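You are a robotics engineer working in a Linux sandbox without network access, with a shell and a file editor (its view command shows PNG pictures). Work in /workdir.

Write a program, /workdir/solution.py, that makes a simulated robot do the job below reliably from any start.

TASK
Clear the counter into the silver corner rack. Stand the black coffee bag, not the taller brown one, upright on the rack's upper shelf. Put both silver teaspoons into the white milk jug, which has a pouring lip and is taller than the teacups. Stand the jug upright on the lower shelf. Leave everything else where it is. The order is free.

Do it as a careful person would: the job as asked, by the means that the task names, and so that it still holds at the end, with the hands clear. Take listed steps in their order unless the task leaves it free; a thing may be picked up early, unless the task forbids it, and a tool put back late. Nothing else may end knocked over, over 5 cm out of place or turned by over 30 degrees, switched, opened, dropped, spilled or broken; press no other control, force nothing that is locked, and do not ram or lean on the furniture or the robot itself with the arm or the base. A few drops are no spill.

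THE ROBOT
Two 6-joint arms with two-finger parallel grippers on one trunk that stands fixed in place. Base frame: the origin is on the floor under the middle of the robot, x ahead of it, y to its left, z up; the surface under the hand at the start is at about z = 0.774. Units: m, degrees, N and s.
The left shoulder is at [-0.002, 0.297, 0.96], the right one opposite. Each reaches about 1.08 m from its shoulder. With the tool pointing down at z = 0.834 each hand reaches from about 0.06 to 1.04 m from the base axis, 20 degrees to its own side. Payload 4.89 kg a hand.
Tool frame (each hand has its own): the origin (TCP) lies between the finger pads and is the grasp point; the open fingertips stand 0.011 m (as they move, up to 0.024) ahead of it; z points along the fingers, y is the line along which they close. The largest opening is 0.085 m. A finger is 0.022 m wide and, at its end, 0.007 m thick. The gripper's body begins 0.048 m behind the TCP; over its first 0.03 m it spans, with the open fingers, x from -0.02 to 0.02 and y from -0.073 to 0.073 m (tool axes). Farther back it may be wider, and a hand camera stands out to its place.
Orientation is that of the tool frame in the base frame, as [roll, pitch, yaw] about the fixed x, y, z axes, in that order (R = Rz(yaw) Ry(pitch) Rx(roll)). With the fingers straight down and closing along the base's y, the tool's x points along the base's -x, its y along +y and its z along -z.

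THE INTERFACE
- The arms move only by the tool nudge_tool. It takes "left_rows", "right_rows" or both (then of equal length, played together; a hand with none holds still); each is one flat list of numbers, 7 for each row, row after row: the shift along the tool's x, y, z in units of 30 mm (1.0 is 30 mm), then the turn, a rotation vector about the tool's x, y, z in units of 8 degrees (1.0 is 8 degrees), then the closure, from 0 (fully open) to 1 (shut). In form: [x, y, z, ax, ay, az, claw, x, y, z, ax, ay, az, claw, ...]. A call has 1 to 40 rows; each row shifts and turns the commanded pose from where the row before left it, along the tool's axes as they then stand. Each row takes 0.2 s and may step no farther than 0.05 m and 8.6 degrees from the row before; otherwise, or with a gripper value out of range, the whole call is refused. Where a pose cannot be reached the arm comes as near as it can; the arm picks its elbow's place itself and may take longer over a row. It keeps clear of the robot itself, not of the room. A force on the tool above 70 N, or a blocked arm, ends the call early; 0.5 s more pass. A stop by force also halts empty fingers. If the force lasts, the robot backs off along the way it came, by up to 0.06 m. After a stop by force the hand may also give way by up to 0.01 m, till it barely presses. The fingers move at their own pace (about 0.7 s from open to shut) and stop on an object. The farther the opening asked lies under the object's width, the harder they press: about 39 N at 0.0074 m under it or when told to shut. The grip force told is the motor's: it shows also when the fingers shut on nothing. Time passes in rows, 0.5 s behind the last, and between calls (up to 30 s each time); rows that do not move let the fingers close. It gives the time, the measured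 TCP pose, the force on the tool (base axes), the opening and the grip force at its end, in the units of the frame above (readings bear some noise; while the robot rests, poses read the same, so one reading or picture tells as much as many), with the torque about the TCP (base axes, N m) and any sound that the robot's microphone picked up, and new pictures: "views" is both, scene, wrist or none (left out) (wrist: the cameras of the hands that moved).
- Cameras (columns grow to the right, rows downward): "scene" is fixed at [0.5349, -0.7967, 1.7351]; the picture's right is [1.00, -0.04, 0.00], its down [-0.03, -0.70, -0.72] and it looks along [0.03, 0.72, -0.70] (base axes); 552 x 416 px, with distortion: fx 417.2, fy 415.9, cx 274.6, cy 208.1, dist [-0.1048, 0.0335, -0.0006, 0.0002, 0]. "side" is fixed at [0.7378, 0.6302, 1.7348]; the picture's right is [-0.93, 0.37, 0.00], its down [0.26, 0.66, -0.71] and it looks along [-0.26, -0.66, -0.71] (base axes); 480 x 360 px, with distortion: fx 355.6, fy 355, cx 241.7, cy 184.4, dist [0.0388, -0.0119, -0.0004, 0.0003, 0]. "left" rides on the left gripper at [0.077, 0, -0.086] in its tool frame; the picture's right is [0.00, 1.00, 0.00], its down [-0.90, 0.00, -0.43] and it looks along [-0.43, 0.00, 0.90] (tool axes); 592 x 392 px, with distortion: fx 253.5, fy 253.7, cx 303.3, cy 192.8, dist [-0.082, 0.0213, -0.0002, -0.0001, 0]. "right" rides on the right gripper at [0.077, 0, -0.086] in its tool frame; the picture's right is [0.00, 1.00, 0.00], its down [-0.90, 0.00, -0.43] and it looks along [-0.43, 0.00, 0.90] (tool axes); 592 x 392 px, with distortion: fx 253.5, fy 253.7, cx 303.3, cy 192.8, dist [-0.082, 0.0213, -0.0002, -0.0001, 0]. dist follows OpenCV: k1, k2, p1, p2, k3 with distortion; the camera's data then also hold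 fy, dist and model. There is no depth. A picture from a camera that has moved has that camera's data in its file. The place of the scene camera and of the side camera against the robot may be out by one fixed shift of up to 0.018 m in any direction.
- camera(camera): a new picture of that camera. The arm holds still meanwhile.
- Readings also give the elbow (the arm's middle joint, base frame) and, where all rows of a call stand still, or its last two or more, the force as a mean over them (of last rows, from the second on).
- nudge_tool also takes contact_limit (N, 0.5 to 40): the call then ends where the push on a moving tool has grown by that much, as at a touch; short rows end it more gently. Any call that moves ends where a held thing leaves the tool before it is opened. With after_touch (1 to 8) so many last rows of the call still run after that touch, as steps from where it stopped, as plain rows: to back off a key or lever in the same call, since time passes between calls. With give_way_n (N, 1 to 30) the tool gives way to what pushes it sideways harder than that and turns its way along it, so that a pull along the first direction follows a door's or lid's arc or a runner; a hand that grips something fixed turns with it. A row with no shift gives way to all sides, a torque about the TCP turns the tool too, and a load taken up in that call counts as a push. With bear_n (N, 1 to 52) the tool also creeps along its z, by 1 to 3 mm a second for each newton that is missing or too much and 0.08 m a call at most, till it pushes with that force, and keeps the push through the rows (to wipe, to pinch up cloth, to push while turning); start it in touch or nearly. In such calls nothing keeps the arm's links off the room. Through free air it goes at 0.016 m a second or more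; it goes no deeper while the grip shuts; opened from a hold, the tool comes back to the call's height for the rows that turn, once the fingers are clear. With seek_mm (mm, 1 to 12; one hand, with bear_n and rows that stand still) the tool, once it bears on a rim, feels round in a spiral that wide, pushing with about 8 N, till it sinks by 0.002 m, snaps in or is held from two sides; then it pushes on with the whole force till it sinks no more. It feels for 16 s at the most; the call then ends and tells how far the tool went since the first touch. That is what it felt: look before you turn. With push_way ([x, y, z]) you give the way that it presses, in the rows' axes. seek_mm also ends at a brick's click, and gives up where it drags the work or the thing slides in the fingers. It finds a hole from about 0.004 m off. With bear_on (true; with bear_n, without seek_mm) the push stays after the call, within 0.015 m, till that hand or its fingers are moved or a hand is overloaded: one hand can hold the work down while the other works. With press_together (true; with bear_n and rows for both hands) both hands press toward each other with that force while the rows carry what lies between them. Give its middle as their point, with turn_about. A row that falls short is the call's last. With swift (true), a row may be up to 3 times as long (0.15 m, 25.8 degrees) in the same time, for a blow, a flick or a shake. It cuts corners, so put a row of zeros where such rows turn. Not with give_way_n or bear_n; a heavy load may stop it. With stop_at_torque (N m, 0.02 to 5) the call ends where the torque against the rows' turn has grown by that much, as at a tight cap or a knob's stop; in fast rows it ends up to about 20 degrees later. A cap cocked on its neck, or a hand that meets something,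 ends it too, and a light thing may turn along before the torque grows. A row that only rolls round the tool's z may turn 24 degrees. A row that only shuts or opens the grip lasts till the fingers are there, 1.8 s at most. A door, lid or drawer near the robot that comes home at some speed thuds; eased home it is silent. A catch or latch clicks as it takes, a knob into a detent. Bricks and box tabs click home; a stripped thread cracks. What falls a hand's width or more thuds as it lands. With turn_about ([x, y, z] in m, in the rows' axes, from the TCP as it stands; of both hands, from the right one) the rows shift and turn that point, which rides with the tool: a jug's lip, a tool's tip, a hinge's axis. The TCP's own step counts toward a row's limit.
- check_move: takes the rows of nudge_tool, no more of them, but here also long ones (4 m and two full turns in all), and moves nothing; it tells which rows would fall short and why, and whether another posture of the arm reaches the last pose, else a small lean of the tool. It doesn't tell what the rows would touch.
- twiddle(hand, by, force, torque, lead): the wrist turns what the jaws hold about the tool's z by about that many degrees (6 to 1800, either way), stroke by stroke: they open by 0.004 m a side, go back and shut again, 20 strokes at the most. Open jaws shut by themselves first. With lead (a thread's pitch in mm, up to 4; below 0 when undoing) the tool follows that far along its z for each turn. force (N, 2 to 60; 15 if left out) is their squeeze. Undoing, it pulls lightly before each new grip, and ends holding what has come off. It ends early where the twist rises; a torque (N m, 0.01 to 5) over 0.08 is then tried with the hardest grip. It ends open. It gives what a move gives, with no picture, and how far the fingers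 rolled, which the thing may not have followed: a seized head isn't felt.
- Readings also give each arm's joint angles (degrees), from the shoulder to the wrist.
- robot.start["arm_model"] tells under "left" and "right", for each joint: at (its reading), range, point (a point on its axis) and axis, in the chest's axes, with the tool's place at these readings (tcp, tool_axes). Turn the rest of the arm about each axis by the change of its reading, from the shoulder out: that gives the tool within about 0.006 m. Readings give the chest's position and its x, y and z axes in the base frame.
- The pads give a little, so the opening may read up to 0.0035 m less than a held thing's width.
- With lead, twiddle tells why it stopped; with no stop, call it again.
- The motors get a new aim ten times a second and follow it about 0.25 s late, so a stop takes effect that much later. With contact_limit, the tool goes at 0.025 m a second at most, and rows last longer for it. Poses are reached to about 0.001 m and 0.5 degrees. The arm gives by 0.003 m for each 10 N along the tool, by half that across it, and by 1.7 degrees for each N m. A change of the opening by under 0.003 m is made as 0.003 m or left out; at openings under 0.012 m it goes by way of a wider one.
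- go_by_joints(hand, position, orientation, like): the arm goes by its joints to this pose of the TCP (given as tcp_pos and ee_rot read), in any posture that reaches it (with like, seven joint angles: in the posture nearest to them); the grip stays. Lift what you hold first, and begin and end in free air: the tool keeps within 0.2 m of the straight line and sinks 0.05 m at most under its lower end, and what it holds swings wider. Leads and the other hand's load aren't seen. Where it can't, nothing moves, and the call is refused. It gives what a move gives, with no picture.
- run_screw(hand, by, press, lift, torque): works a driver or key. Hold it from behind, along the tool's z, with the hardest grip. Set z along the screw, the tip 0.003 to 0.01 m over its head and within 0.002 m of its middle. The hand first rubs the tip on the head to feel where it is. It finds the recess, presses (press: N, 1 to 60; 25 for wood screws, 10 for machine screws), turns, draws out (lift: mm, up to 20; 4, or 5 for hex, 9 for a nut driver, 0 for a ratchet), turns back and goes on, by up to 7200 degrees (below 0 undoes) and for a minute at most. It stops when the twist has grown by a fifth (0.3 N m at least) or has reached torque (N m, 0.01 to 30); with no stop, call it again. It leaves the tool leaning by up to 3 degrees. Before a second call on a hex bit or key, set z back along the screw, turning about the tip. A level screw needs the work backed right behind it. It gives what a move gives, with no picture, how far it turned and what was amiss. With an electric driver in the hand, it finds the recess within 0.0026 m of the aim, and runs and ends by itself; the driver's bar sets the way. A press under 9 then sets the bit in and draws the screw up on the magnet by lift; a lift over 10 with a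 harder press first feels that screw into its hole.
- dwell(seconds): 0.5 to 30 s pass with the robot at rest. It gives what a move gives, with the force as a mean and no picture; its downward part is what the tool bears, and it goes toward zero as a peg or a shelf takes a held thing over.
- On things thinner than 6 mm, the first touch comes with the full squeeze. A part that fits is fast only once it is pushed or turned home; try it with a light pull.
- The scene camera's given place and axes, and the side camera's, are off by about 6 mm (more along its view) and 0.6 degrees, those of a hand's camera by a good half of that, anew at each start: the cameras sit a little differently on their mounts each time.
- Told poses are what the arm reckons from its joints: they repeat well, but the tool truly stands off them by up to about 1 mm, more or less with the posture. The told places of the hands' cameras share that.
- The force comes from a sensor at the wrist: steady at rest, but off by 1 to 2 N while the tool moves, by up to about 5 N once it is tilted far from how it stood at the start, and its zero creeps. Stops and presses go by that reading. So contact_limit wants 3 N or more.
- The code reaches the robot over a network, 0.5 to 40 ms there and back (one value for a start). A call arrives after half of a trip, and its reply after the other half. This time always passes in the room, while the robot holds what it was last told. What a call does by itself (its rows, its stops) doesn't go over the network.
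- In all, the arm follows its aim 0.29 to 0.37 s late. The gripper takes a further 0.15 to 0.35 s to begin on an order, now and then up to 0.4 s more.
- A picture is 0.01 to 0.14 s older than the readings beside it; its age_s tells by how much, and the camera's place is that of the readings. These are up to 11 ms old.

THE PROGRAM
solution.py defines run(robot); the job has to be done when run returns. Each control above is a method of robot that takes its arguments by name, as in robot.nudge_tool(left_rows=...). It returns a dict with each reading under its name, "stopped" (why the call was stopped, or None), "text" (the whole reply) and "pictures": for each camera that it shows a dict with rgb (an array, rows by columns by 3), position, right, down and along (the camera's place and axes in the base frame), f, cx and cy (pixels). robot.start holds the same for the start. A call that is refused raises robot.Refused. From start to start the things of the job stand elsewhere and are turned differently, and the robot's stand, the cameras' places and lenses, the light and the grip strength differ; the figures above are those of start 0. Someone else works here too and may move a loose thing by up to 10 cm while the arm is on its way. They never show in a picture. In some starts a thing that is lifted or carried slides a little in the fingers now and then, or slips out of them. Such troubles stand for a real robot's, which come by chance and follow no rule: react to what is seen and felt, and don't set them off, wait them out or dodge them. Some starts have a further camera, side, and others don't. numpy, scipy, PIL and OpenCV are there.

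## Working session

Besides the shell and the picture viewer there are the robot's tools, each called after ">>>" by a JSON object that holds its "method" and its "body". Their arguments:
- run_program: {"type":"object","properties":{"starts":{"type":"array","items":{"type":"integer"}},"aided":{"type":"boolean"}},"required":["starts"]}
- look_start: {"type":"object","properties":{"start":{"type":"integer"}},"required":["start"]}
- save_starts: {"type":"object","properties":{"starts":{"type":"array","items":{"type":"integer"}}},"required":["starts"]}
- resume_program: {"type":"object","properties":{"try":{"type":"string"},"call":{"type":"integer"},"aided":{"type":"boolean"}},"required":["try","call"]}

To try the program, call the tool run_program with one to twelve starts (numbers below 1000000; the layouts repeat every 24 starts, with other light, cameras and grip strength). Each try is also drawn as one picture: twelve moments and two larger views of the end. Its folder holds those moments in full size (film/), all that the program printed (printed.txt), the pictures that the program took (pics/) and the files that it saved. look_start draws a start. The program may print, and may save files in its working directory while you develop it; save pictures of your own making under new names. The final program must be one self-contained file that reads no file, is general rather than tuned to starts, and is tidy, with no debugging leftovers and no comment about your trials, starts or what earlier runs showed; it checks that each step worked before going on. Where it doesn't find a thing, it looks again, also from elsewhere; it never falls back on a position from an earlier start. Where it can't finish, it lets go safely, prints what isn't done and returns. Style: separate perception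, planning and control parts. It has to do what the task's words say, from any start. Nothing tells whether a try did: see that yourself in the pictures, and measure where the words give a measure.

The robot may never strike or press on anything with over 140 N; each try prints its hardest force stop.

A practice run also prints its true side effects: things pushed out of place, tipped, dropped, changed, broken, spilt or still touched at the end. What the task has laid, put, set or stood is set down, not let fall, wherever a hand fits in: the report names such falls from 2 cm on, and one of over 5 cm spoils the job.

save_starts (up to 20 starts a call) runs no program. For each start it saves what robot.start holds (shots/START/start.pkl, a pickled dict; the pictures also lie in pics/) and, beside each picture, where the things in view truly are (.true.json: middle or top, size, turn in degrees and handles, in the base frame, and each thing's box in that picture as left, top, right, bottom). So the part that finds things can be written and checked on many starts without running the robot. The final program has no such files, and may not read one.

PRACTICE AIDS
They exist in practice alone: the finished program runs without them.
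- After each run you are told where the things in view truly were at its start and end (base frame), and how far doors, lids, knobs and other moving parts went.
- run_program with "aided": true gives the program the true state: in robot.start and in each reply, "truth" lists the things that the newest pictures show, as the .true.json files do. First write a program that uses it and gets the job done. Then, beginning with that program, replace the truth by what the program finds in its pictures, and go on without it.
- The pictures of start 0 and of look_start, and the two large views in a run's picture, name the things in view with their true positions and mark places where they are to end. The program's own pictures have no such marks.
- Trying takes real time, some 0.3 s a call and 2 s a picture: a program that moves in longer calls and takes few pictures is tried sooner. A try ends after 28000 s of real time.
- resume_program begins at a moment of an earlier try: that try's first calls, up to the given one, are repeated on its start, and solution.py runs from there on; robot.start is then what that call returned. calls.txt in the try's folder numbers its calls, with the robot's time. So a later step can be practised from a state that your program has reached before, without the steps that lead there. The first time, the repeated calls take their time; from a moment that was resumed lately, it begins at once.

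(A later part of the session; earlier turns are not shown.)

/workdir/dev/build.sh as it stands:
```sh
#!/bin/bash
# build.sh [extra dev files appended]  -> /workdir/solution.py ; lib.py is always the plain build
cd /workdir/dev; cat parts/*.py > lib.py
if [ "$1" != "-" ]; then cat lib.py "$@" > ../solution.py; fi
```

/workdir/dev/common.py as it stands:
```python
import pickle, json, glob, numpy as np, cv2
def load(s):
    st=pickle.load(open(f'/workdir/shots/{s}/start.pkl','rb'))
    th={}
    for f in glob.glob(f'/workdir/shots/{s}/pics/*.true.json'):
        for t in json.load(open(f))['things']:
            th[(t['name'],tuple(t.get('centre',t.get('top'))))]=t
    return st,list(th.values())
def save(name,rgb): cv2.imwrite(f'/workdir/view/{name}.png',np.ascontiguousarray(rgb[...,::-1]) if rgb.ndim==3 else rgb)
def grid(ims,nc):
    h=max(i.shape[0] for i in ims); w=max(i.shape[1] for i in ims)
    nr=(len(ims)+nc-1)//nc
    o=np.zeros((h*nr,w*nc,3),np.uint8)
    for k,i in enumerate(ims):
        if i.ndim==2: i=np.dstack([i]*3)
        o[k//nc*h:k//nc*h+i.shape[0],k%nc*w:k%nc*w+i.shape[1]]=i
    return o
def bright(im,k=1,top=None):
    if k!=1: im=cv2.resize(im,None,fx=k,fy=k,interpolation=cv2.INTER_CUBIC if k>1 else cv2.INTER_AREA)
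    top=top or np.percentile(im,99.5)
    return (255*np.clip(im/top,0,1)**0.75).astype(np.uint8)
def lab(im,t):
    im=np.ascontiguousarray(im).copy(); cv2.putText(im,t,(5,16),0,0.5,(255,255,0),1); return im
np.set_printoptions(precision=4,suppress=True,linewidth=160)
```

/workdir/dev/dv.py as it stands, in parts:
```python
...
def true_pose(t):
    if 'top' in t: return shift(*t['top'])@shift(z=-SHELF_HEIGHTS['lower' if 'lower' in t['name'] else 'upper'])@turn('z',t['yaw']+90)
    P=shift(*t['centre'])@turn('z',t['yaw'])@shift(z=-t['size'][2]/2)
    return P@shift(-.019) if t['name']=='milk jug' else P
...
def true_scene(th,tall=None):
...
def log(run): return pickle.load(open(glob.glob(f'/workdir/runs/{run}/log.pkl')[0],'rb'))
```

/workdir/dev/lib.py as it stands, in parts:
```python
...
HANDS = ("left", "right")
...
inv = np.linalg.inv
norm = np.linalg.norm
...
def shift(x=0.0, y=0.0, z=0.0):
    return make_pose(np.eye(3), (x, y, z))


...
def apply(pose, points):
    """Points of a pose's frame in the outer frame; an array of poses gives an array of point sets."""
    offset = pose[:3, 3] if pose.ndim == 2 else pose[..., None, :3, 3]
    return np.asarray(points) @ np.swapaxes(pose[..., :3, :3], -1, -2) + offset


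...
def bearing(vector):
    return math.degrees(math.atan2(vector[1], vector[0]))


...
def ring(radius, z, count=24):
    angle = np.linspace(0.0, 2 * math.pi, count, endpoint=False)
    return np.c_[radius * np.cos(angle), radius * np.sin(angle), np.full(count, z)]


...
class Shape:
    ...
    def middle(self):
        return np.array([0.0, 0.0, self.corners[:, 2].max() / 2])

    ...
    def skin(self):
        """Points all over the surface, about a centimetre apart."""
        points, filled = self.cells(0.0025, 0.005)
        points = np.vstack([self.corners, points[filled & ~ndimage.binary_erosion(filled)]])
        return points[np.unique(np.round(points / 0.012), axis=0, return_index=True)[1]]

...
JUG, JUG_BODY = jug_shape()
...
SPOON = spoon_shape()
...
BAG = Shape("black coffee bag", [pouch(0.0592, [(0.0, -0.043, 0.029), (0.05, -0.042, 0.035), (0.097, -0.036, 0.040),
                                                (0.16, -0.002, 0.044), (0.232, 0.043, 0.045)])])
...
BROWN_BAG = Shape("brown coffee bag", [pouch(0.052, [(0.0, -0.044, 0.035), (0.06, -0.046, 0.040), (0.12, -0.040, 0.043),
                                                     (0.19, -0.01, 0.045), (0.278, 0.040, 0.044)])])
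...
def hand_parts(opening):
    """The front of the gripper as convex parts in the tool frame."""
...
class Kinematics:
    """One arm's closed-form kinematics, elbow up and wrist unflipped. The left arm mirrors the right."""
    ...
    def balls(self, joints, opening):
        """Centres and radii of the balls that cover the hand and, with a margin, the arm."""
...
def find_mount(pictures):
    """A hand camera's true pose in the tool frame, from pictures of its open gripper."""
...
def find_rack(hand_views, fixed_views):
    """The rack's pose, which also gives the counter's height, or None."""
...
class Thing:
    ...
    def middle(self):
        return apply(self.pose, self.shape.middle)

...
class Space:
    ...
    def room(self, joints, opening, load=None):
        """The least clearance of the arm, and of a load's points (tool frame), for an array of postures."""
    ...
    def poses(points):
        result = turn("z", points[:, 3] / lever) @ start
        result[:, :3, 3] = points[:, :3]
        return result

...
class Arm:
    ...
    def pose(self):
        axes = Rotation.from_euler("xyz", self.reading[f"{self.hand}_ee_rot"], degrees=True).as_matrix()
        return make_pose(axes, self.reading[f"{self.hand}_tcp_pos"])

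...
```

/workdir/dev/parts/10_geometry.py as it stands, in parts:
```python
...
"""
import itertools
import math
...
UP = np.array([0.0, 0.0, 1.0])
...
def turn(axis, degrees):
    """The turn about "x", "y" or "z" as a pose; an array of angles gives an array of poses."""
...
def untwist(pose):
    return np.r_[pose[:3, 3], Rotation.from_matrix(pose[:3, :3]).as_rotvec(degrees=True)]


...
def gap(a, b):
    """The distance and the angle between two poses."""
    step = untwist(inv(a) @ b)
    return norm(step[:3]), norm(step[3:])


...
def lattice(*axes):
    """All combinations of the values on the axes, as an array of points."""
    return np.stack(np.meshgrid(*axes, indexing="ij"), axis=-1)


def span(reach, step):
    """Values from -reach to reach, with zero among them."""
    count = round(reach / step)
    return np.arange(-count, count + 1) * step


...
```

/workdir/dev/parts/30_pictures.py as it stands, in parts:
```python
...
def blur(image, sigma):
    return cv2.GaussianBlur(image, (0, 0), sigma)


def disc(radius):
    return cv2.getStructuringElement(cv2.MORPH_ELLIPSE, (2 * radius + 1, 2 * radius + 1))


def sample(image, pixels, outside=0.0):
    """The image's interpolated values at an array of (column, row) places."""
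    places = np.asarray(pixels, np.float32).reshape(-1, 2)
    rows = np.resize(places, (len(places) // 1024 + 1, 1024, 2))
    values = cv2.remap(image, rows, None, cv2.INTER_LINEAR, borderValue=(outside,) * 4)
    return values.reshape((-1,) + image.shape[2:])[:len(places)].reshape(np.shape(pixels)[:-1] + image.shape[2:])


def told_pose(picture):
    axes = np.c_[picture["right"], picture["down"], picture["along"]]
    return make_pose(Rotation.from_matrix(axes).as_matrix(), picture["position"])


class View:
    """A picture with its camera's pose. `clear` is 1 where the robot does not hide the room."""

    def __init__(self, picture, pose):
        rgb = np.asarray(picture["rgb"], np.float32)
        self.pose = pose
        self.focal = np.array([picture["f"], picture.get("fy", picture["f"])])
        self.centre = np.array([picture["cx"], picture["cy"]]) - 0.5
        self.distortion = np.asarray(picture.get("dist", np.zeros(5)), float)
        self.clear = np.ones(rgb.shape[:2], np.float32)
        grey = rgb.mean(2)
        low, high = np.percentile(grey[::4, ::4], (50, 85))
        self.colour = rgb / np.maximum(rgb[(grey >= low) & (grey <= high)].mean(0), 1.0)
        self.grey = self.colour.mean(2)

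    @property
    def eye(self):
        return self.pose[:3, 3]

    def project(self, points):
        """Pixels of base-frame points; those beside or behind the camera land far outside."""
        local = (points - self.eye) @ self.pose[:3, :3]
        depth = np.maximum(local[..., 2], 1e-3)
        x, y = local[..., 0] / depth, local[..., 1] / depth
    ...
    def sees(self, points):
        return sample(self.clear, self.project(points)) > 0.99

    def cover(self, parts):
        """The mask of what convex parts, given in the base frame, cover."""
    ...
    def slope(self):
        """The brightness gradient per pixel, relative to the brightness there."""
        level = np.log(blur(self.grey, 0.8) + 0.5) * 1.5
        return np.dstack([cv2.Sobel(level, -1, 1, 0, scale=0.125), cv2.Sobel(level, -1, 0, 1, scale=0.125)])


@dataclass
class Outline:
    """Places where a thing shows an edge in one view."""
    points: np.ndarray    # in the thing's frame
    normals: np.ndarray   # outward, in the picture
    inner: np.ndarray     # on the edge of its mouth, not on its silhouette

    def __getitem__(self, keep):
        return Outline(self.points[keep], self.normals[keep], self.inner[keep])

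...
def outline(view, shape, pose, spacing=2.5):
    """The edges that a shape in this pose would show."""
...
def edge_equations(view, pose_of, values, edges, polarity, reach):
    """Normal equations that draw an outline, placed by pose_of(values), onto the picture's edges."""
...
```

View /workdir/view/a.png

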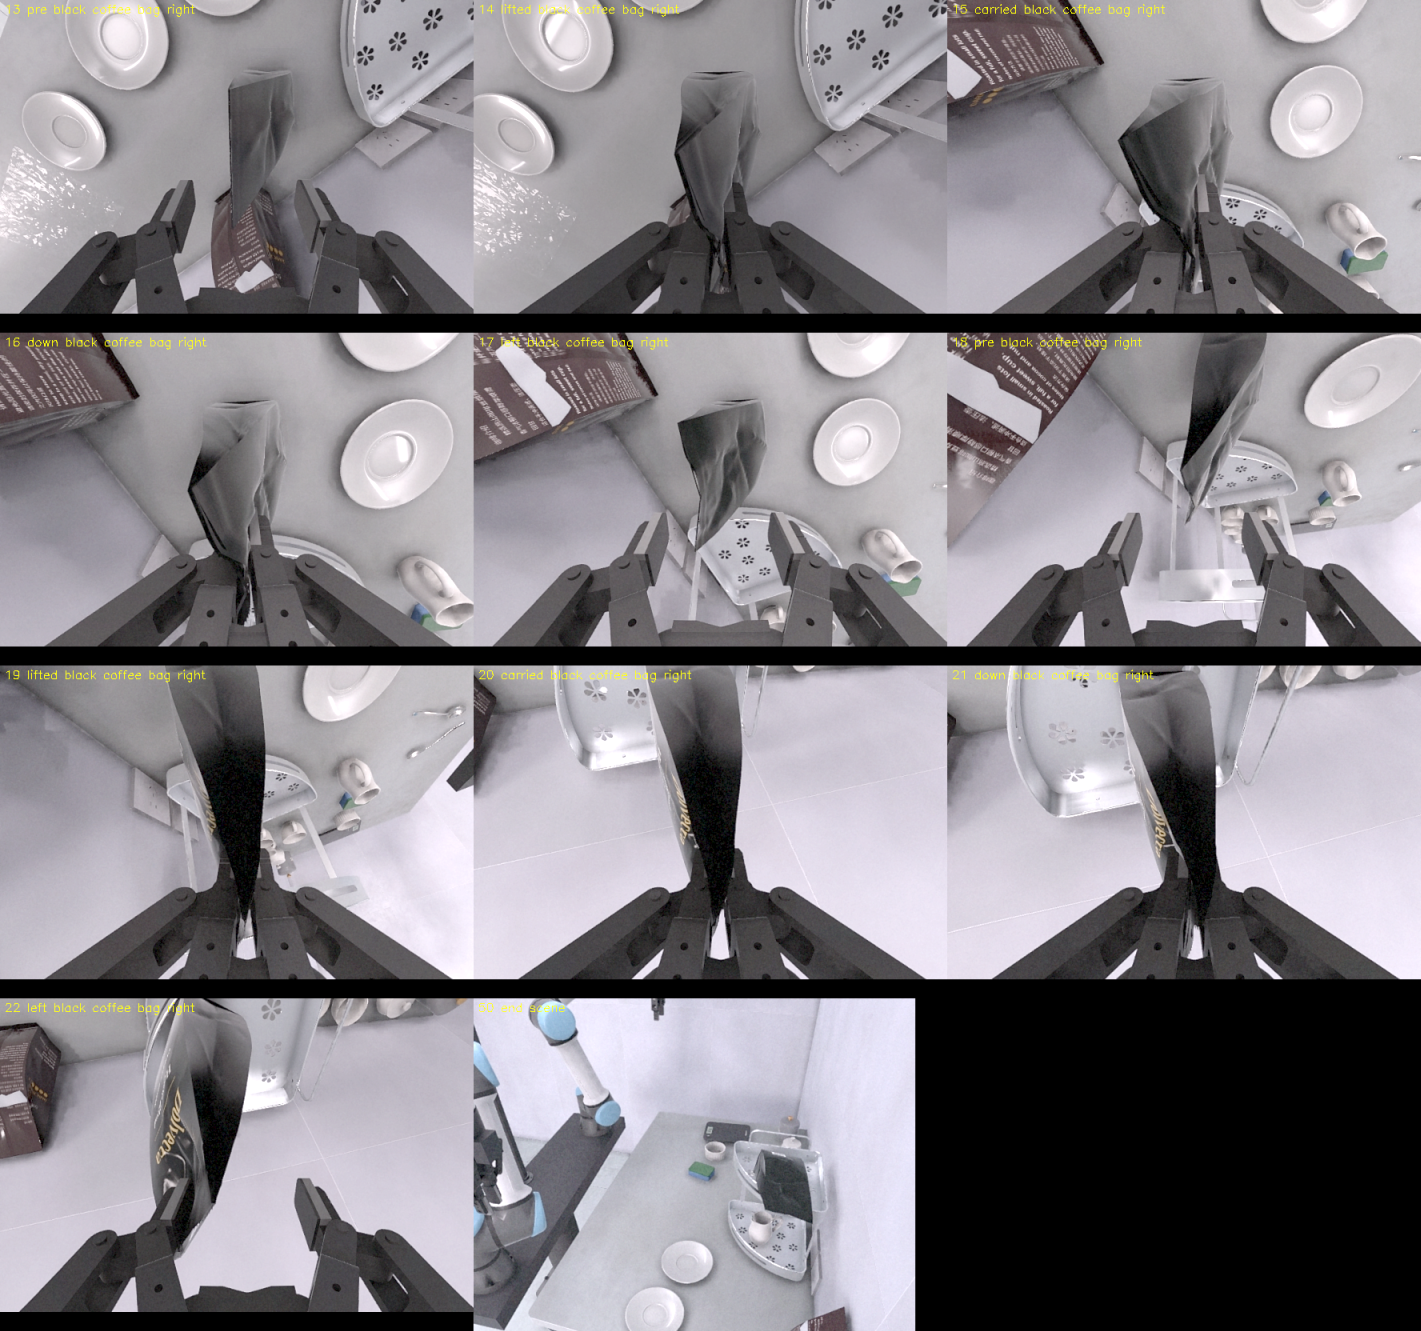

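```bash
cd /workdir/dev; export OMP_NUM_THREADS=1; python3 - <<'E'
from dv import *
L=log('008_start3'); st,th=load(3); rack=true_pose([t for t in th if 'lower' in t['name']][0])
for i in (20,21):
    t=[t for t in L[i]['truth'] if 'corners' in t][0]; print(apply(inv(rack),np.array(t['corners'])).round(3).tolist())
for s in range(24):
    st,th=load(s); out=[]
    for t in sorted(th,key=lambda t:t['name']):
        if 'upper' in t['name']: continue
        P=true_pose(t); out.append(f"{t['name'][:4]}({P[0,3]:.2f},{P[1,3]:.2f},{bearing(P[:3,0]):.0f})")
    print(s,' '.join(out),np.round(st['pictures']['scene']['position'],1),'side' in st['pictures'])
E
```

```text
[[0.07, 0.041, 0.346], [-0.051, 0.058, 0.381], [-0.072, -0.005, 0.574], [0.061, -0.028, 0.355]]
[[0.079, 0.044, 0.267], [-0.045, 0.054, 0.318], [-0.074, 0.001, 0.481], [0.072, -0.026, 0.276]]
0 coff(0.80,-0.38,26) corn(0.85,-0.07,-1) milk(0.54,-0.06,-165) teas(0.35,0.08,30) teas(0.30,0.25,-74) [ 0.5 -0.8  1.7] True
1 coff(0.94,-0.31,-92) corn(0.86,-0.01,-2) milk(0.58,0.13,-49) teas(0.36,0.11,-117) teas(0.47,0.43,65) [ 0.5 -0.7  1.9] True
2 coff(0.86,-0.32,-80) corn(0.92,0.12,-2) milk(0.62,0.28,-159) teas(0.34,0.06,150) teas(0.33,0.28,100) [ 0.6 -0.8  1.6] True
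3 coff(0.82,-0.39,131) corn(0.89,-0.12,-4) milk(0.64,-0.00,-94) teas(0.43,-0.05,151) teas(0.41,0.07,14) [ 0.8 -0.9  1.6] True
4 coff(0.86,-0.32,-179) corn(0.86,-0.06,-3) milk(0.48,-0.08,88) teas(0.33,-0.29,-127) teas(0.41,0.12,-40) [ 0.6 -0.9  1.6] True
5 coff(0.82,-0.39,-64) corn(0.90,-0.11,-5) milk(0.53,-0.04,-159) teas(0.37,-0.10,60) teas(0.49,0.25,178) [ 0.7 -0.9  1.6] True
6 coff(0.83,-0.30,7) corn(0.85,0.03,4) milk(0.51,0.05,-15) teas(0.36,-0.14,-155) teas(0.37,0.34,144) [ 0.8 -0.8  1.6] True
7 coff(0.82,-0.27,163) corn(0.85,-0.02,-2) milk(0.56,0.01,59) teas(0.38,-0.17,-98) teas(0.36,0.07,-127) [ 0.6 -0.8  1.7] True
8 coff(0.90,-0.45,95) corn(1.02,-0.23,-39) milk(0.84,0.02,36) teas(0.53,0.01,-54) teas(0.95,0.48,-37) [0.5 0.8 1.7] True
9 coff(0.80,-0.34,93) corn(0.83,-0.04,-2) milk(0.51,-0.04,169) teas(0.25,-0.25,-149) teas(0.29,0.09,-92) [0.2 0.7 1.6] True
10 coff(0.88,-0.27,22) corn(0.88,0.00,1) milk(0.58,0.12,49) teas(0.30,-0.13,70) teas(0.29,0.40,-46) [0.7 0.7 1.8] True
11 coff(0.94,-0.31,54) corn(0.89,-0.06,-2) milk(0.61,0.05,-21) teas(0.37,-0.14,-170) teas(0.47,0.33,149) [ 0.4 -0.6  1.9] True
12 coff(0.93,-0.09,56) corn(0.91,0.16,3) milk(0.67,0.25,136) teas(0.34,0.11,38) teas(0.36,0.29,114) [ 0.6 -0.8  1.8] True
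13 coff(0.95,-0.29,59) corn(0.89,-0.05,-1) milk(0.57,0.01,92) teas(0.31,-0.10,10) teas(0.43,0.40,131) [ 0.6 -0.6  1.9] True
14 coff(0.82,-0.32,-176) corn(0.85,-0.08,-1) milk(0.57,0.05,-15) teas(0.28,0.04,-136) teas(0.43,0.33,60) [ 0.3 -0.7  1.7] True
15 coff(0.84,-0.36,165) corn(0.90,-0.08,-3) milk(0.60,-0.06,2) teas(0.35,-0.26,75) teas(0.47,0.19,165) [ 0.4 -0.6  1.8] True
16 coff(0.92,-0.26,36) corn(0.86,-0.01,-1) milk(0.50,0.17,5) teas(0.29,-0.27,-170) teas(0.41,0.31,71) [ 0.6 -0.3  2. ] True
17 coff(0.80,-0.38,164) corn(0.85,-0.09,-4) milk(0.51,0.03,-117) teas(0.30,-0.05,-113) teas(0.37,0.44,-13) [0.7 0.7 1.9] True
18 coff(0.91,-0.37,12) corn(0.87,-0.09,-2) milk(0.60,0.04,-106) teas(0.28,-0.26,13) teas(0.33,0.20,29) [0.7 0.6 1.8] True
19 coff(0.95,-0.13,3) corn(0.88,0.09,5) milk(0.59,0.09,72) teas(0.40,-0.21,12) teas(0.36,0.17,-167) [ 0.8 -0.9  1.8] True
20 coff(0.83,-0.69,114) corn(1.04,-0.47,-51) milk(0.82,-0.21,-64) teas(0.85,-0.09,-26) teas(0.99,0.26,-169) [ 0.3 -0.6  1.9] True
21 coff(0.87,-0.23,-87) corn(0.87,0.12,6) milk(0.57,0.07,133) teas(0.40,0.01,175) teas(0.35,0.46,50) [ 0.6 -0.7  1.7] True
22 coff(0.94,-0.26,24) corn(0.87,0.04,2) milk(0.63,0.14,121) teas(0.31,-0.26,171) teas(0.41,0.17,-34) [ 0.7 -1.   1.9] True
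23 coff(0.83,-0.39,-104) corn(0.88,-0.09,-3) milk(0.62,-0.04,177) teas(0.42,0.01,-61) teas(0.50,0.19,77) [0.7 0.6 1.7] True
```

```bash
cd /workdir/dev; export OMP_NUM_THREADS=1; python3 - <<'E'
from dv import *
L=log('008_start5')
ims=[lab(bright(np.asarray(e['pic']['rgb'])),f"{i} {e['tag']} {e['cam']}") for i,e in enumerate(L) if e['tag'] in('survey',)]
save('a',bright(grid(ims[:9],3),0.85))
E
```

```text
(no output)
```

View /workdir/view/a.png

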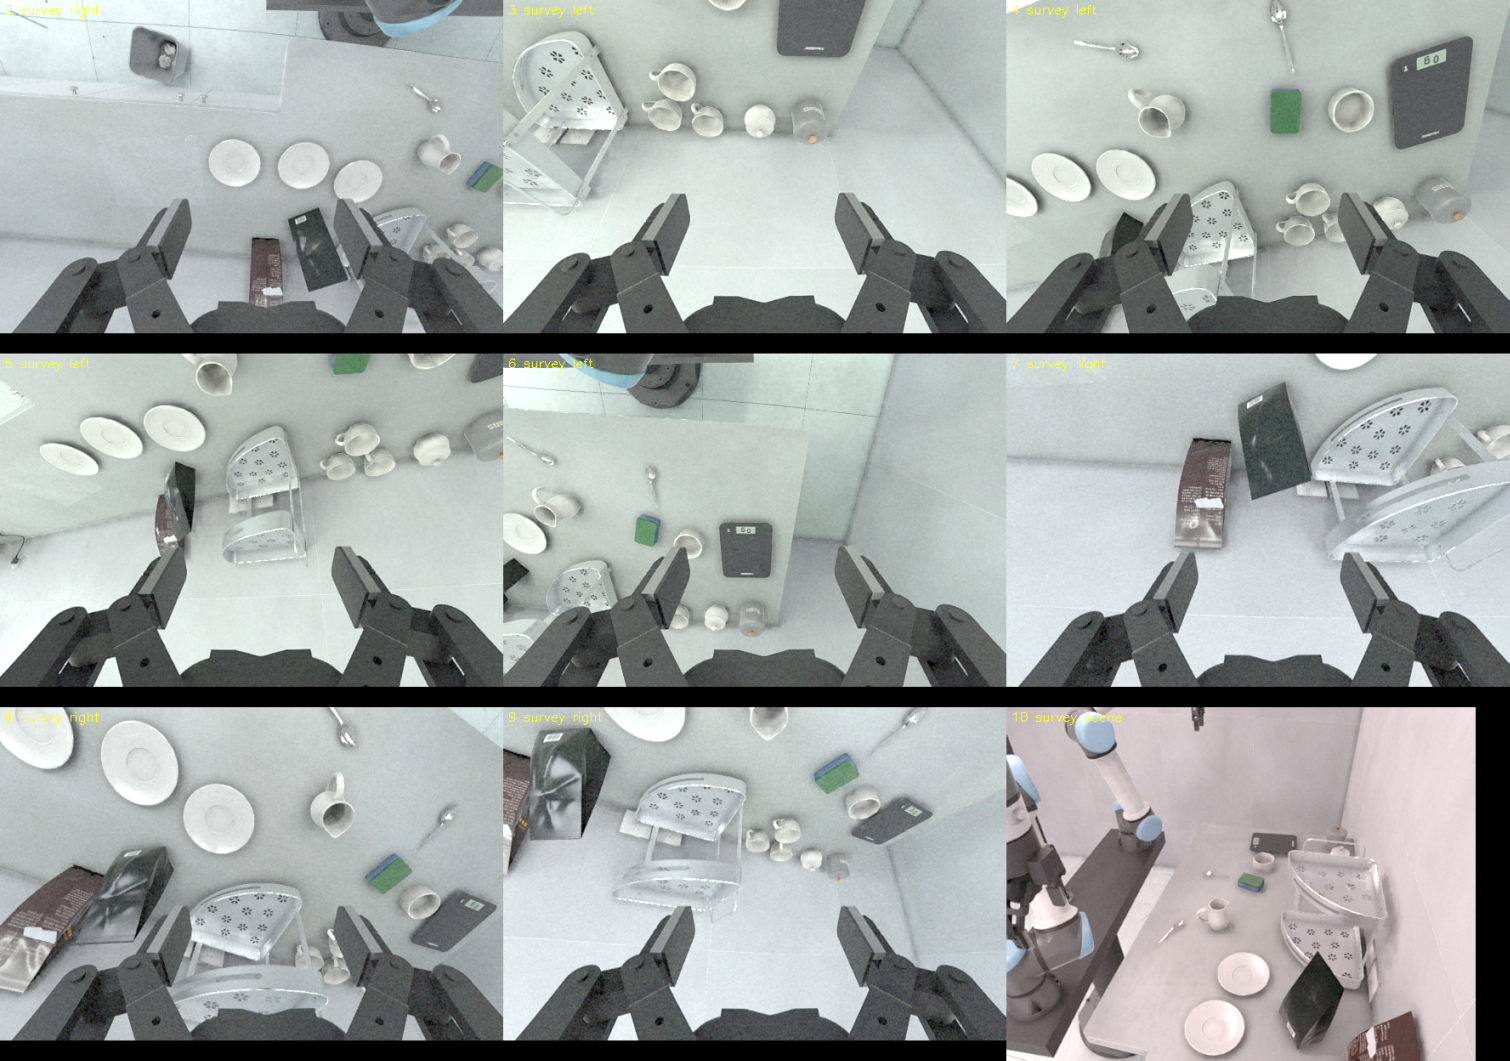

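```bash
cd /workdir/dev; export OMP_NUM_THREADS=1; python3 - <<'E'
import re
p='parts/30_pictures.py'; s=open(p).read()
s=s.replace('''        return np.dstack([cv2.Sobel(level, -1, 1, 0, scale=0.125), cv2.Sobel(level, -1, 0, 1, scale=0.125)])
''','''        return np.dstack([cv2.Sobel(level, -1, 1, 0, scale=0.125), cv2.Sobel(level, -1, 0, 1, scale=0.125)])

    @cached_property
    def grain(self):
        """The gradient that noise alone makes."""
        return float(np.median(norm(self.slope, axis=2)[self.grey > 0.7]))

    @cached_property
    def edges(self):
        """Each pixel's edge direction as a doubled angle, of length 0 where it is smooth and 1 on a clear edge."""
        return doubled(self.slope) / ((self.slope ** 2).sum(2, keepdims=True) + (0.01 + 2 * self.grain) ** 2)
''')
s=s.replace('''def told_pose(picture):''','''def doubled(vectors):
    x, y = vectors[..., 0], vectors[..., 1]
    return np.stack([x * x - y * y, 2 * x * y], axis=-1)


def told_pose(picture):''')
open(p,'w').write(s)
E
cat >> dv.py <<'E'
BALL=np.vstack([ring(math.cos(a),math.sin(a),8) for a in np.radians([-65,-22,22,65])])*1.08
def mkview(e,mounts,K):
    h=e['cam']; P,q,o=e['arms'][h]; v=View(e['pic'],P@mounts[h]); parts=[apply(P,p) for p in hand_parts(o)]
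    oh='left' if h=='right' else 'right'; c,r=K[oh].balls(e['arms'][oh][1],e['arms'][oh][2])
    parts+=[a+b*BALL for a,b in zip(c,r)]
    v.clear=1-cv2.dilate(v.cover(parts),disc(4)).astype(np.float32); v.e=e; v.tag=e['tag']
    return v
RUNS=['005_start0','005_start3','005_start4','008_start1','008_start2','008_start3','008_start5','008_start6','008_start7']
def views_of(run):
    L=log(run); st,th=load(int(run.split('start')[1])%24 if int(run.split('start')[1])>39 else int(run.split('start')[1]))
    K={h:Kinematics(h,st['arm_model'][h],shift(*st['chest position'])) for h in HANDS}
    M={h:find_mount([e['pic'] for e in L if e['cam']==h and e['tag'] in('start','survey')]) for h in HANDS}
    return [mkview(e,M,K) for e in L if e['cam'] in HANDS],th
E
./build.sh -; cat > t14.py <<'E'
from dv import *
import sys
ims=[]
for run in RUNS[::2]+['008_start1']:
    V,th=views_of(run); S=[v for v in V if v.tag in('start','survey')]
    print(run,[round(v.grain,4) for v in S])
    for v in (S[4],S[8]):
        lev=np.log(blur(v.colour,1.3)+.5)*1.5
        g=np.hypot(cv2.Sobel(lev.mean(2),-1,1,0,scale=.125),cv2.Sobel(lev.mean(2),-1,0,1,scale=.125))
        rough=(g>0.006+1.2*v.grain)|(blur(v.grey,1.5)<.55)
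        sm=cv2.morphologyEx((~rough).astype(np.uint8),cv2.MORPH_OPEN,disc(3))
        n,lb,stt,_=cv2.connectedComponentsWithStats(sm,connectivity=4); bare=(stt[lb,4]>3000)&(sm>0)
        im=bright((v.colour*100).clip(0,255).astype(np.uint8)); im[bare,0]//=2; im[v.clear<1,1]//=2
        ims.append(im[:300])
save('a',grid(ims,3))
E
python3 t14.py
```

```text
005_start0 [0.0058, 0.0102, 0.0097, 0.005, 0.0061, 0.0051, 0.0058, 0.0104, 0.0121, 0.0109]
005_start4 [0.0109, 0.006, 0.0059, 0.0098, 0.0126, 0.0098, 0.0114, 0.0042, 0.0068, 0.0049]
008_start2 [0.0085, 0.0105, 0.0094, 0.0073, 0.0078, 0.0075, 0.008, 0.0089, 0.0104, 0.0092]
008_start5 [0.0085, 0.0112, 0.01, 0.0082, 0.0089, 0.0081, 0.0096, 0.0105, 0.0121, 0.0109]
008_start7 [0.012, 0.0069, 0.0064, 0.0109, 0.012, 0.0097, 0.0114, 0.005, 0.0072, 0.0059]
008_start1 [0.0092, 0.0061, 0.0057, 0.0098, 0.0103, 0.0087, 0.0091, 0.0049, 0.0067, 0.0056]
```

View /workdir/view/a.png

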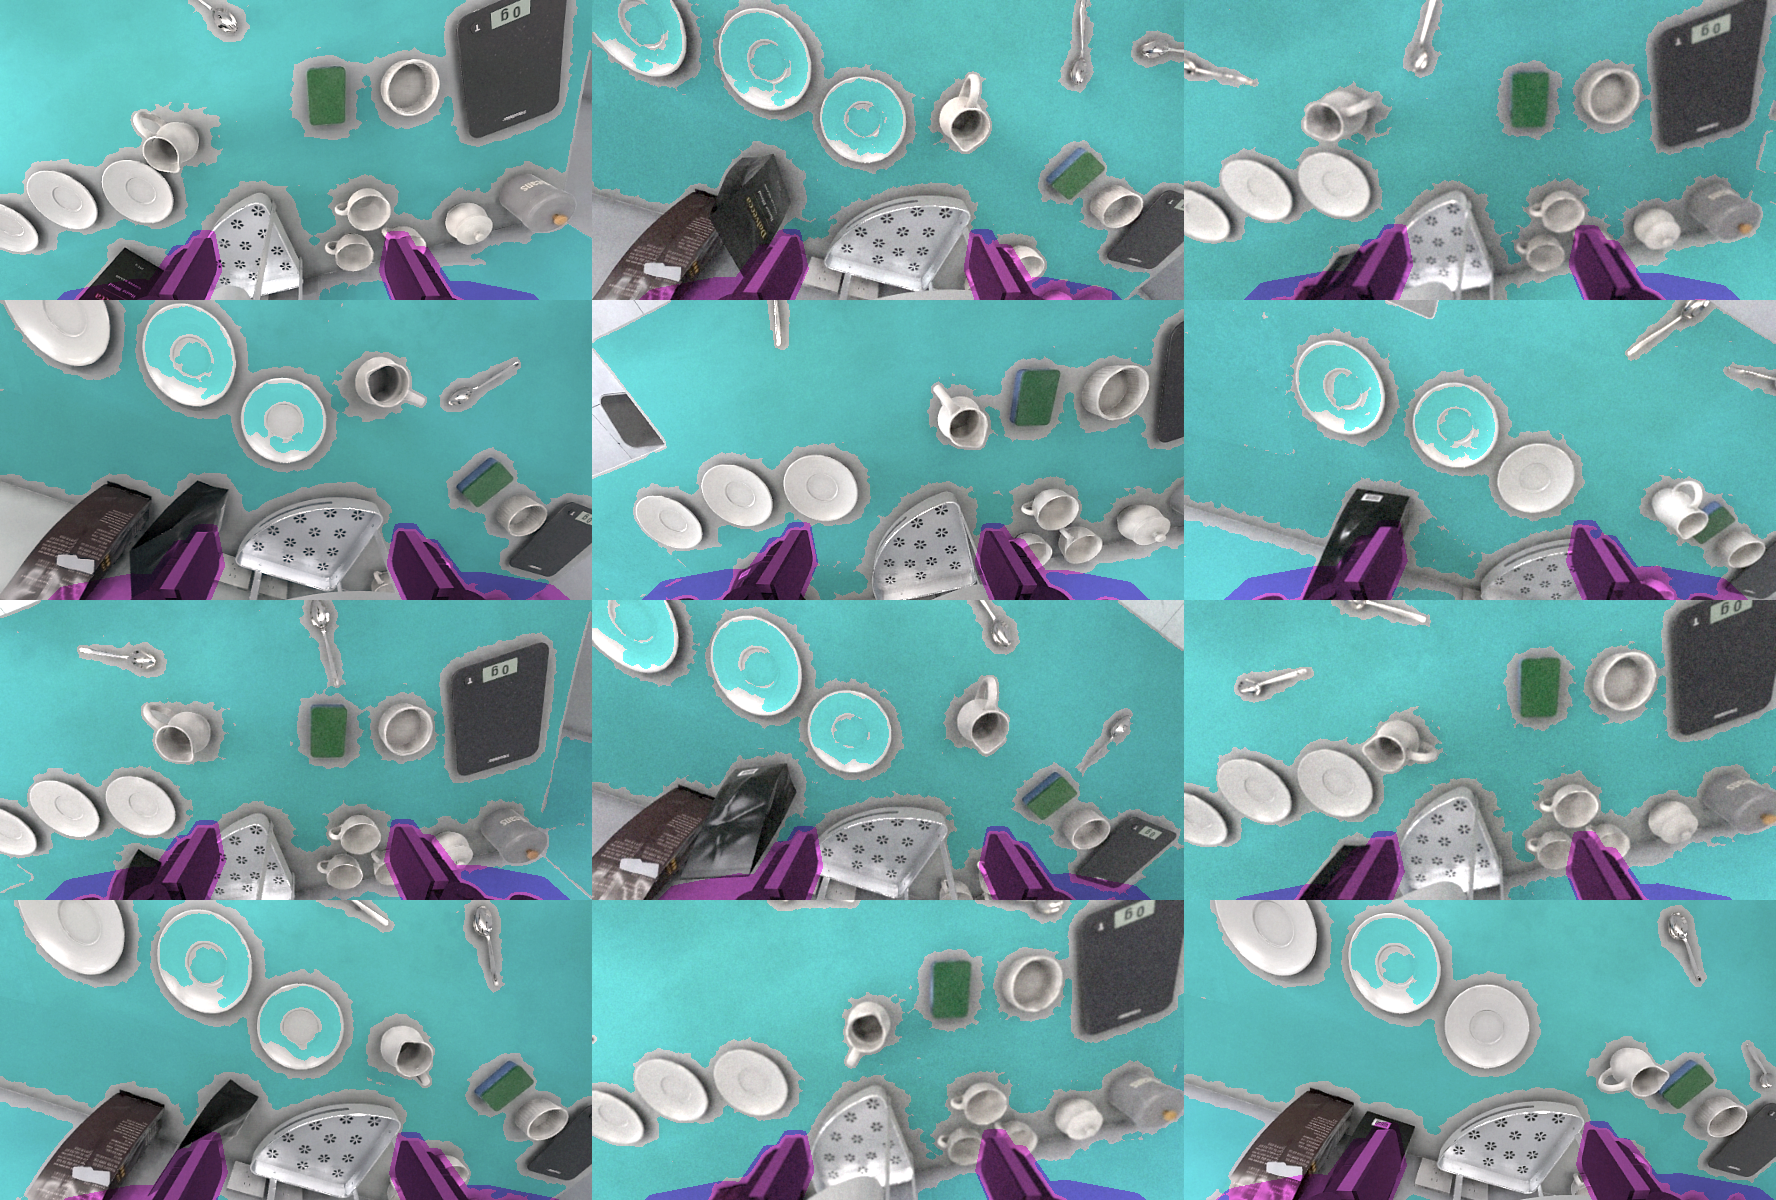

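```bash
cd /workdir/dev; export OMP_NUM_THREADS=1; python3 - <<'E'
p='parts/30_pictures.py'; s=open(p).read()
a=s.index('    @cached_property\n    def slope'); b=s.index('@dataclass\nclass Outline')
s=s[:a]+'''    def behind(self, parts, margin=3):
        """This view without what the convex parts hide."""
        view = copy.copy(self)
        view.clear = self.clear * (cv2.dilate(self.cover(parts), disc(margin)) == 0)
        return view


'''+s[b:]
s=s.replace('''    """A picture with its camera's pose. `clear` is 1 where the robot does not hide the room."""
''','''    """A picture with its camera's pose, and these maps of it:

    clear: 1 where nothing known hides what is looked for;
    colour, grey: relative to the counter and the walls;
    slope: the brightness gradient;
    edges: its direction as a doubled angle, of length 0 where it is smooth and 1 on a clear edge;
    plain: 1 on wide, smooth and light surfaces.
    """
''')
s=s.replace('''        self.grey = self.colour.mean(2)
''','''        self.grey = self.colour.mean(2)
        self.slope = gradient(self.grey, 0.8)
        steepness = norm(self.slope, axis=2, keepdims=True)
        grain = np.median(steepness[self.grey > 0.7])
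        self.edges = blur(doubled(self.slope) / (steepness ** 2 + (0.01 + 2 * grain) ** 2), 0.8)
        smooth = (norm(gradient(self.grey, 1.3), axis=2) < 0.006 + 1.2 * grain) & (blur(self.grey, 1.5) > 0.55)
        smooth = cv2.morphologyEx(smooth.astype(np.uint8), cv2.MORPH_OPEN, disc(3))
        _, labels, stats, _ = cv2.connectedComponentsWithStats(smooth, connectivity=4)
        self.plain = cv2.dilate(smooth * (stats[labels, cv2.CC_STAT_AREA] > 1200), disc(3)).astype(np.float32)
''')
s=s.replace('''def doubled(vectors):''','''def gradient(grey, sigma):
    """The brightness gradient per pixel, relative to the brightness there."""
    level = np.log(blur(grey, sigma) + 0.5) * 1.5
    return np.dstack([cv2.Sobel(level, -1, 1, 0, scale=0.125), cv2.Sobel(level, -1, 0, 1, scale=0.125)])


def doubled(vectors):''')
open(p,'w').write(s)
p='parts/10_geometry.py'; s=open(p).read()
s=s.replace('import itertools','import copy\nimport itertools'); open(p,'w').write(s)
E
cat > parts/34_things.py <<'E'

# =============================================================================
# Perception: the things of the job
# =============================================================================

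NO_OFFSET = np.zeros((1, 3))


@dataclass
class Fit:
    pose: np.ndarray
    match: float    # how well the outline lies on edges, up to 1
    seen: float     # how many whole outlines the views show together


def edge_match(views, shape, pose, offsets=NO_OFFSET):
    """The match and the seen amount of a shape's outline, for each of some small offsets from a pose."""
    match, seen = np.zeros((2, len(offsets)))
    for view in views:
        if view.sees(apply(pose, shape.skin[::3])).any():
            edges = outline(view, shape, pose)
            edges = edges[::len(edges.points) // 100 + 1]
            pixels = view.project(apply(pose, edges.points) + offsets[:, None])
            clear = sample(view.clear, pixels) > 0.99
            match += (clear * (sample(view.edges, pixels) * doubled(edges.normals)).sum(-1)).mean(1)
            seen += clear.mean(1)
    return match / (seen + 0.1), seen


def best_match(views, shape, poses, offsets=NO_OFFSET):
    """The best of some poses, each moved by each of the offsets."""
    matches = np.array([edge_match(views, shape, pose, offsets)[0] for pose in poses])
    i, j = np.unravel_index(matches.argmax(), matches.shape)
    return shift(*offsets[j]) @ poses[i]


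def fit_edges(views, shape, pose_of, freedoms, reaches=(4, 3, 2, 2), polarity=0):
    """Draw an outline onto the pictures' edges; pose_of takes as many values, each of a likely size of 1."""
    values = np.zeros(freedoms)
    views = [view for view in views if view.sees(apply(pose_of(values), shape.skin[::3])).any()]
    for reach in reaches:
        matrix, pull = np.eye(freedoms), -values
        for view in views:
            more = edge_equations(view, pose_of, values, outline(view, shape, pose_of(values)), polarity, reach)
            matrix, pull = matrix + 0.2 * more[0], pull + 0.2 * more[1]
        values = values + np.linalg.solve(matrix, pull)
    match, seen = edge_match(views, shape, pose_of(values))
    return Fit(pose_of(values), match[0], seen[0])


def fit_standing(views, shape, pose, **options):
    def moved(values):
        return shift(*values[:3] * (0.01, 0.01, 0.0005)) @ pose @ turn("z", 10 * values[3])

    return fit_edges(views, shape, moved, 4, **options)


def level_offsets(reach, step):
    return lattice(span(reach, step), span(reach, step), [0.0]).reshape(-1, 3)


def average(views, images, points):
    """The mean of the views' images at points, which tends to 0 where few views see them."""
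    total, count = np.zeros((2,) + points.shape[:-1], np.float32)
    for view, image in zip(views, images):
        pixels = view.project(points)
        clear = sample(view.clear, pixels)
        total, count = total + clear * sample(image, pixels), count + clear
    return total / (count + 0.2)


def peaks(scores, places, count, apart):
    """The indices of the highest scores whose places are some way apart."""
    scores, places = scores.ravel().copy(), places.reshape(-1, 3)
    for _ in range(count):
        index = scores.argmax()
        if scores[index] <= 0:
            return
        yield index
        scores[norm(places - places[index], axis=1) < apart] = 0


def distinct(fits, apart):
    """The fits, best first, without those that lie on a better one."""
    kept = []
    for fit in sorted(fits, key=lambda fit: -fit.match):
        if all(gap(fit.pose, other.pose)[0] > apart for other in kept):
            kept.append(fit)
    return kept


SEARCH_STEP = 0.004


def search_area(middle, reach):
    """A grid of places at the middle's height."""
    return middle + lattice(span(reach[0], SEARCH_STEP), span(reach[1], SEARCH_STEP), [0.0])[:, :, 0]


def find_spoons(views, area):
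    """Fits of a spoon wherever something long and thin lies on the plain counter, best first."""
    filled = average(views, [1 - view.plain for view in views], area + SPOON.middle)
    cells = lattice(*[span(0.092, SEARCH_STEP)] * 2, [SPOON.middle[2]])[:, :, 0]
    yaws, scores = np.arange(0, 360, 10), []
    for yaw in yaws:
        distance = SPOON.distance(apply(turn("z", -yaw), cells))
        inside, beside = distance < 0.004, (distance > 0.012) & (distance < 0.022)
        scores.append(cv2.filter2D(filled, -1, inside / inside.sum() - beside / beside.sum()))
    scores, fits = np.reshape(scores, (len(yaws), -1)), []
    for index in peaks(scores.max(0) - 0.25, area, 8, 0.04):
        guess = shift(*area.reshape(-1, 3)[index]) @ turn("z", yaws[scores[:, index].argmax()])
        for flip in (0, 180):
            offsets = lattice(span(0.018, 0.003), span(0.006, 0.002), [0.0]).reshape(-1, 3) @ guess[:3, :3].T
            fits.append(fit_standing(views, SPOON, best_match(views, SPOON, guess @ turn("z", flip + span(8, 4)), offsets)))
    return distinct(fits, 0.03)


def find_jugs(views, area):
    """Fits of the jug wherever something of its height stands, best first."""
    column = area[:, :, None] + np.outer((0.02, 0.05, 0.09), UP)
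    spots = area[average(views, [1 - view.plain for view in views], column).mean(-1) > 0.6]
    tiles = np.unique(np.floor(spots / 0.08), axis=0, return_inverse=True)[1].ravel()
    scores, fits = np.zeros(len(spots)), []
    for tile in np.unique(tiles):
        here = spots[tiles == tile]
        scores[tiles == tile] = edge_match(views, JUG_BODY, shift(*here.mean(0)), here - here.mean(0))[0]
    for index in peaks(scores, spots, min(4, len(spots)), 0.03):
        body = fit_standing(views, JUG_BODY, shift(*spots[index])).pose
        fits.append(fit_standing(views, JUG, best_match(views, JUG, body @ turn("z", np.arange(0, 360, 7.5)))))
    return distinct(fits, 0.05)


def find_bags(views, area, shape):
    """Fits of a bag's shape wherever something dark and tall stands, best first."""
    column = area[::2, ::2, None] + np.outer((0.03, 0.07, 0.11, 0.15), UP)
    dark = blur(average(views, [np.clip((0.85 - view.grey) / 0.3, 0, 1) for view in views], column).mean(-1), 2.5)
    fits = []
    for index in peaks(dark - 0.3, column[:, :, 0], 4, 0.08):
        guesses = shift(*area[::2, ::2].reshape(-1, 3)[index]) @ turn("z", np.arange(0, 360, 7.5))
        fits.append(fit_standing(views, shape, best_match(views, shape, guesses, level_offsets(0.028, 0.004)), polarity=1))
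    return distinct(fits, 0.06)

E
./build.sh -; cat > t15.py <<'E'
from dv import *
import sys,time
for run in (sys.argv[1:] or RUNS):
    V,th=views_of(run); S=[v for v in V if v.tag in('start','survey')]
    sc,T=true_scene(th); t0=time.time(); rack=find_rack(S,[]); print(run,'rack',untwist(inv(T['rack'].pose)@rack)[[0,1,2,5]]*(1000,1000,1000,1),f'{time.time()-t0:.1f}s')
    area=search_area(np.array([.7,0,rack[2,3]]),(.52,.85))
    def rep(n,f,tr):
        t0=time.time(); F=f(); o=[]
        for x in F[:4]:
            d=min((untwist(inv(t.pose)@x.pose) for t in tr),key=lambda d:norm(d[:3]))
            o.append(f"{x.match:.2f}/{x.seen:.1f}"+(f"[{d[0]*1e3:.1f} {d[1]*1e3:.1f} {d[2]*1e3:.1f} {d[5]:.1f}]" if norm(d[:3])<.05 else f"@{apply(inv(rack),x.pose[:3,3])[:2].round(2)}"))
        print('  ',n,*o,f'{time.time()-t0:.1f}s')
    rep('spoon',lambda:find_spoons(S,area),T['spoons']); rep('jug',lambda:find_jugs(S,area),[T['jug']])
    rep('bag',lambda:find_bags(S,area,BAG),[T['bag']]); rep('brown',lambda:find_bags(S,area,BROWN_BAG),[T['brown']])
E
python3 t15.py
```

```text
005_start0 rack [-0.3912 -0.5497  0.828   0.0646] 1.0s
   spoon 0.52/3.6[3.2 1.0 1.3 0.8] 0.40/5.4[1.1 -3.0 1.2 -3.7] 0.37/3.3[-29.0 0.9 1.3 -179.7] 0.36/3.4@[-0.43 -0.59] 1.1s
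   jug 0.62/7.2[-0.6 0.3 2.4 0.4] 0.27/5.3@[0.05 0.5 ] 0.22/6.7@[-0.07  0.3 ] 0.18/6.0@[-0.28  0.4 ] 5.4s
   bag 0.62/6.2[2.8 -1.7 1.3 -0.6] 0.32/4.6@[ 0.09 -0.44] 2.6s
   brown 0.51/4.2[-0.9 -2.9 0.8 0.2] 0.38/5.9@[-0.05 -0.31] 2.8s
005_start3 rack [-0.992  -1.3005 -0.0088 -0.8807] 1.7s
   spoon 0.43/6.0[3.5 -0.2 0.4 0.0] 0.38/3.2@[-0.44 -0.52] 0.37/6.0@[-0.2  -0.38] 0.35/6.0[-3.2 -3.8 0.4 -5.2] 1.2s
   jug 0.63/8.0[0.7 0.7 1.5 -1.3] 0.26/4.8@[0.05 0.65] 0.26/6.6@[-0.08 -0.23] 0.20/6.0@[0.04 0.5 ] 5.1s
   bag 0.51/5.9[-1.3 -0.3 0.6 -1.6] 0.46/3.8@[ 0.08 -0.43] 2.4s
   brown 0.66/3.4[1.2 -9.9 -0.1 -0.9] 0.32/6.2@[-0.05 -0.24] 2.5s
005_start4 rack [ 1.1252 -0.5777 -2.1601 -0.6364] 1.3s
   spoon 0.46/2.0@[-0.44 -0.81] 0.42/3.8[0.2 -0.2 -1.7 2.0] 0.42/5.6[-5.7 0.8 -1.6 2.5] 0.40/2.0@[-0.44 -0.77] 1.0s
   jug 0.59/6.5[0.2 -1.7 -0.9 1.4] 0.26/1.2@[-0.53 -0.8 ] 0.24/5.5@[0.05 0.5 ] 4.1s
   bag 0.63/6.2[-4.1 1.0 -1.6 -0.4] 0.43/4.6@[ 0.09 -0.44] 2.3s
   brown 0.64/4.3[2.5 -5.0 -2.2 -1.1] 0.46/5.7@[ 0.01 -0.26] 2.3s
008_start1 rack [-0.7443 -1.7466  0.4072 -0.4657] 2.5s
   spoon 0.42/4.2[0.1 7.1 -0.1 -0.3] 0.39/4.2[0.7 0.3 -0.2 0.2] 0.36/2.5@[-0.51 -0.46] 0.28/2.4@[-0.44 -0.65] 0.9s
   jug 0.61/6.9[0.9 -0.1 1.9 -1.6] 0.31/2.0@[-0.54 -0.76] 0.29/2.0@[-0.56 -0.81] 3.3s
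   bag 0.45/5.7@[ 0.09 -0.43] 0.43/5.4[-4.6 -11.2 0.9 -0.4] 2.5s
   brown 0.66/5.2[0.8 -5.9 0.4 -0.2] 0.39/5.0@[ 0.09 -0.29] 2.8s
008_start2 rack [-1.0048 -1.128  -0.7307 -0.0828] 1.8s
   spoon 0.58/3.6@[-0.36  0.59] 0.44/3.6[-1.7 3.3 -0.3 3.5] 0.41/7.1@[-0.33 -0.29] 0.38/5.3[2.6 -7.1 -0.4 0.6] 1.2s
   jug 0.63/6.3[0.7 0.1 0.9 0.8] 0.27/1.1@[-0.6  -0.87] 0.25/4.0@[0.04 0.5 ] 4.1s
   bag 0.63/5.2[0.1 1.0 -0.3 1.6] 0.26/5.2@[ 0.1  -0.43] 3.0s
   brown 0.41/4.9@[-0.04 -0.44] 0.38/4.7[-6.3 1.7 -0.7 -7.9] 3.0s
008_start3 rack [-1.1966 -1.2004  0.3841 -0.9156] 1.8s
   spoon 0.44/6.0[3.1 -0.1 0.8 0.1] 0.37/3.2@[-0.44 -0.52] 0.35/6.0[0.7 -3.9 0.8 -4.9] 0.34/6.4@[-0.31 -0.2 ] 1.4s
   jug 0.64/8.0[0.7 0.7 1.9 -1.3] 0.25/4.7@[0.05 0.65] 0.24/6.6@[-0.08 -0.23] 0.19/5.8@[-0.29  0.4 ] 6.0s
   bag 0.51/5.8[-1.4 -0.4 1.0 -1.4] 0.45/3.8@[ 0.08 -0.43] 2.6s
   brown 0.65/3.4[0.9 -10.1 0.3 -1.1] 0.32/6.1@[-0.05 -0.24] 2.8s
008_start5 rack [-1.615  -0.8067  0.1797 -0.3203] 2.0s
   spoon 0.42/5.6[-0.6 -1.5 -0.5 -3.4] 0.39/6.0@[-0.32 -0.28] 0.32/6.6@[-0.31 -0.2 ] 0.30/5.8[1.0 0.9 -0.3 0.4] 1.5s
   jug 0.55/7.1[0.5 -0.5 1.9 -0.0] 0.23/5.9@[0.04 0.51] 0.22/2.6@[-0.67 -0.31] 0.20/4.3@[ 0.06 -0.46] 5.2s
   bag 0.65/6.3[-0.9 -0.4 0.5 2.1] 0.34/4.1@[ 0.09 -0.43] 2.5s
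   brown 0.55/3.6[-0.6 -6.0 0.2 -0.6] 0.52/5.6@[-0.05 -0.29] 2.6s
008_start6 rack [-0.9323  0.5286 -0.7331 -0.5248] 1.5s
   spoon 0.38/2.7@[-0.65  0.49] 0.38/2.4@[-0.65  0.52] 0.35/3.0@[-0.66  0.41] 0.34/3.0@[-0.66  0.36] 1.0s
   jug 0.61/7.1[-0.4 0.4 0.3 -1.6] 0.28/4.4@[0.05 0.5 ] 0.25/1.3@[-0.56 -0.81] 0.22/5.7@[0.05 0.25] 5.0s
   bag 0.50/6.1[1.4 -0.3 -0.2 -0.7] 0.37/5.1@[ 0.09 -0.43] 2.5s
   brown 0.55/4.8[-2.0 -8.7 -0.7 1.3] 0.37/5.6@[-0.04 -0.33] 0.17/5.4@[ 0.03 -0.35] 2.4s
008_start7 rack [-0.3579 -0.9197  0.5339 -0.2238] 1.3s
   spoon 0.45/4.9[1.2 1.0 0.0 1.5] 0.39/6.2@[-0.33 -0.29] 0.39/5.7[1.5 -0.3 -0.0 0.4] 0.33/6.8@[-0.31 -0.2 ] 1.3s
   jug 0.57/7.8[0.8 -0.7 1.3 0.5] 0.24/5.1@[0.04 0.51] 0.22/6.5@[-0.05 -0.25] 0.22/5.3@[ 0.06 -0.46] 5.0s
   bag 0.64/6.0[-1.8 -1.8 0.1 -0.3] 0.43/5.1@[ 0.09 -0.43] 2.6s
   brown 0.66/4.8[0.2 -4.2 0.5 -0.4] 0.39/5.8@[-0.02 -0.24] 2.7s
```

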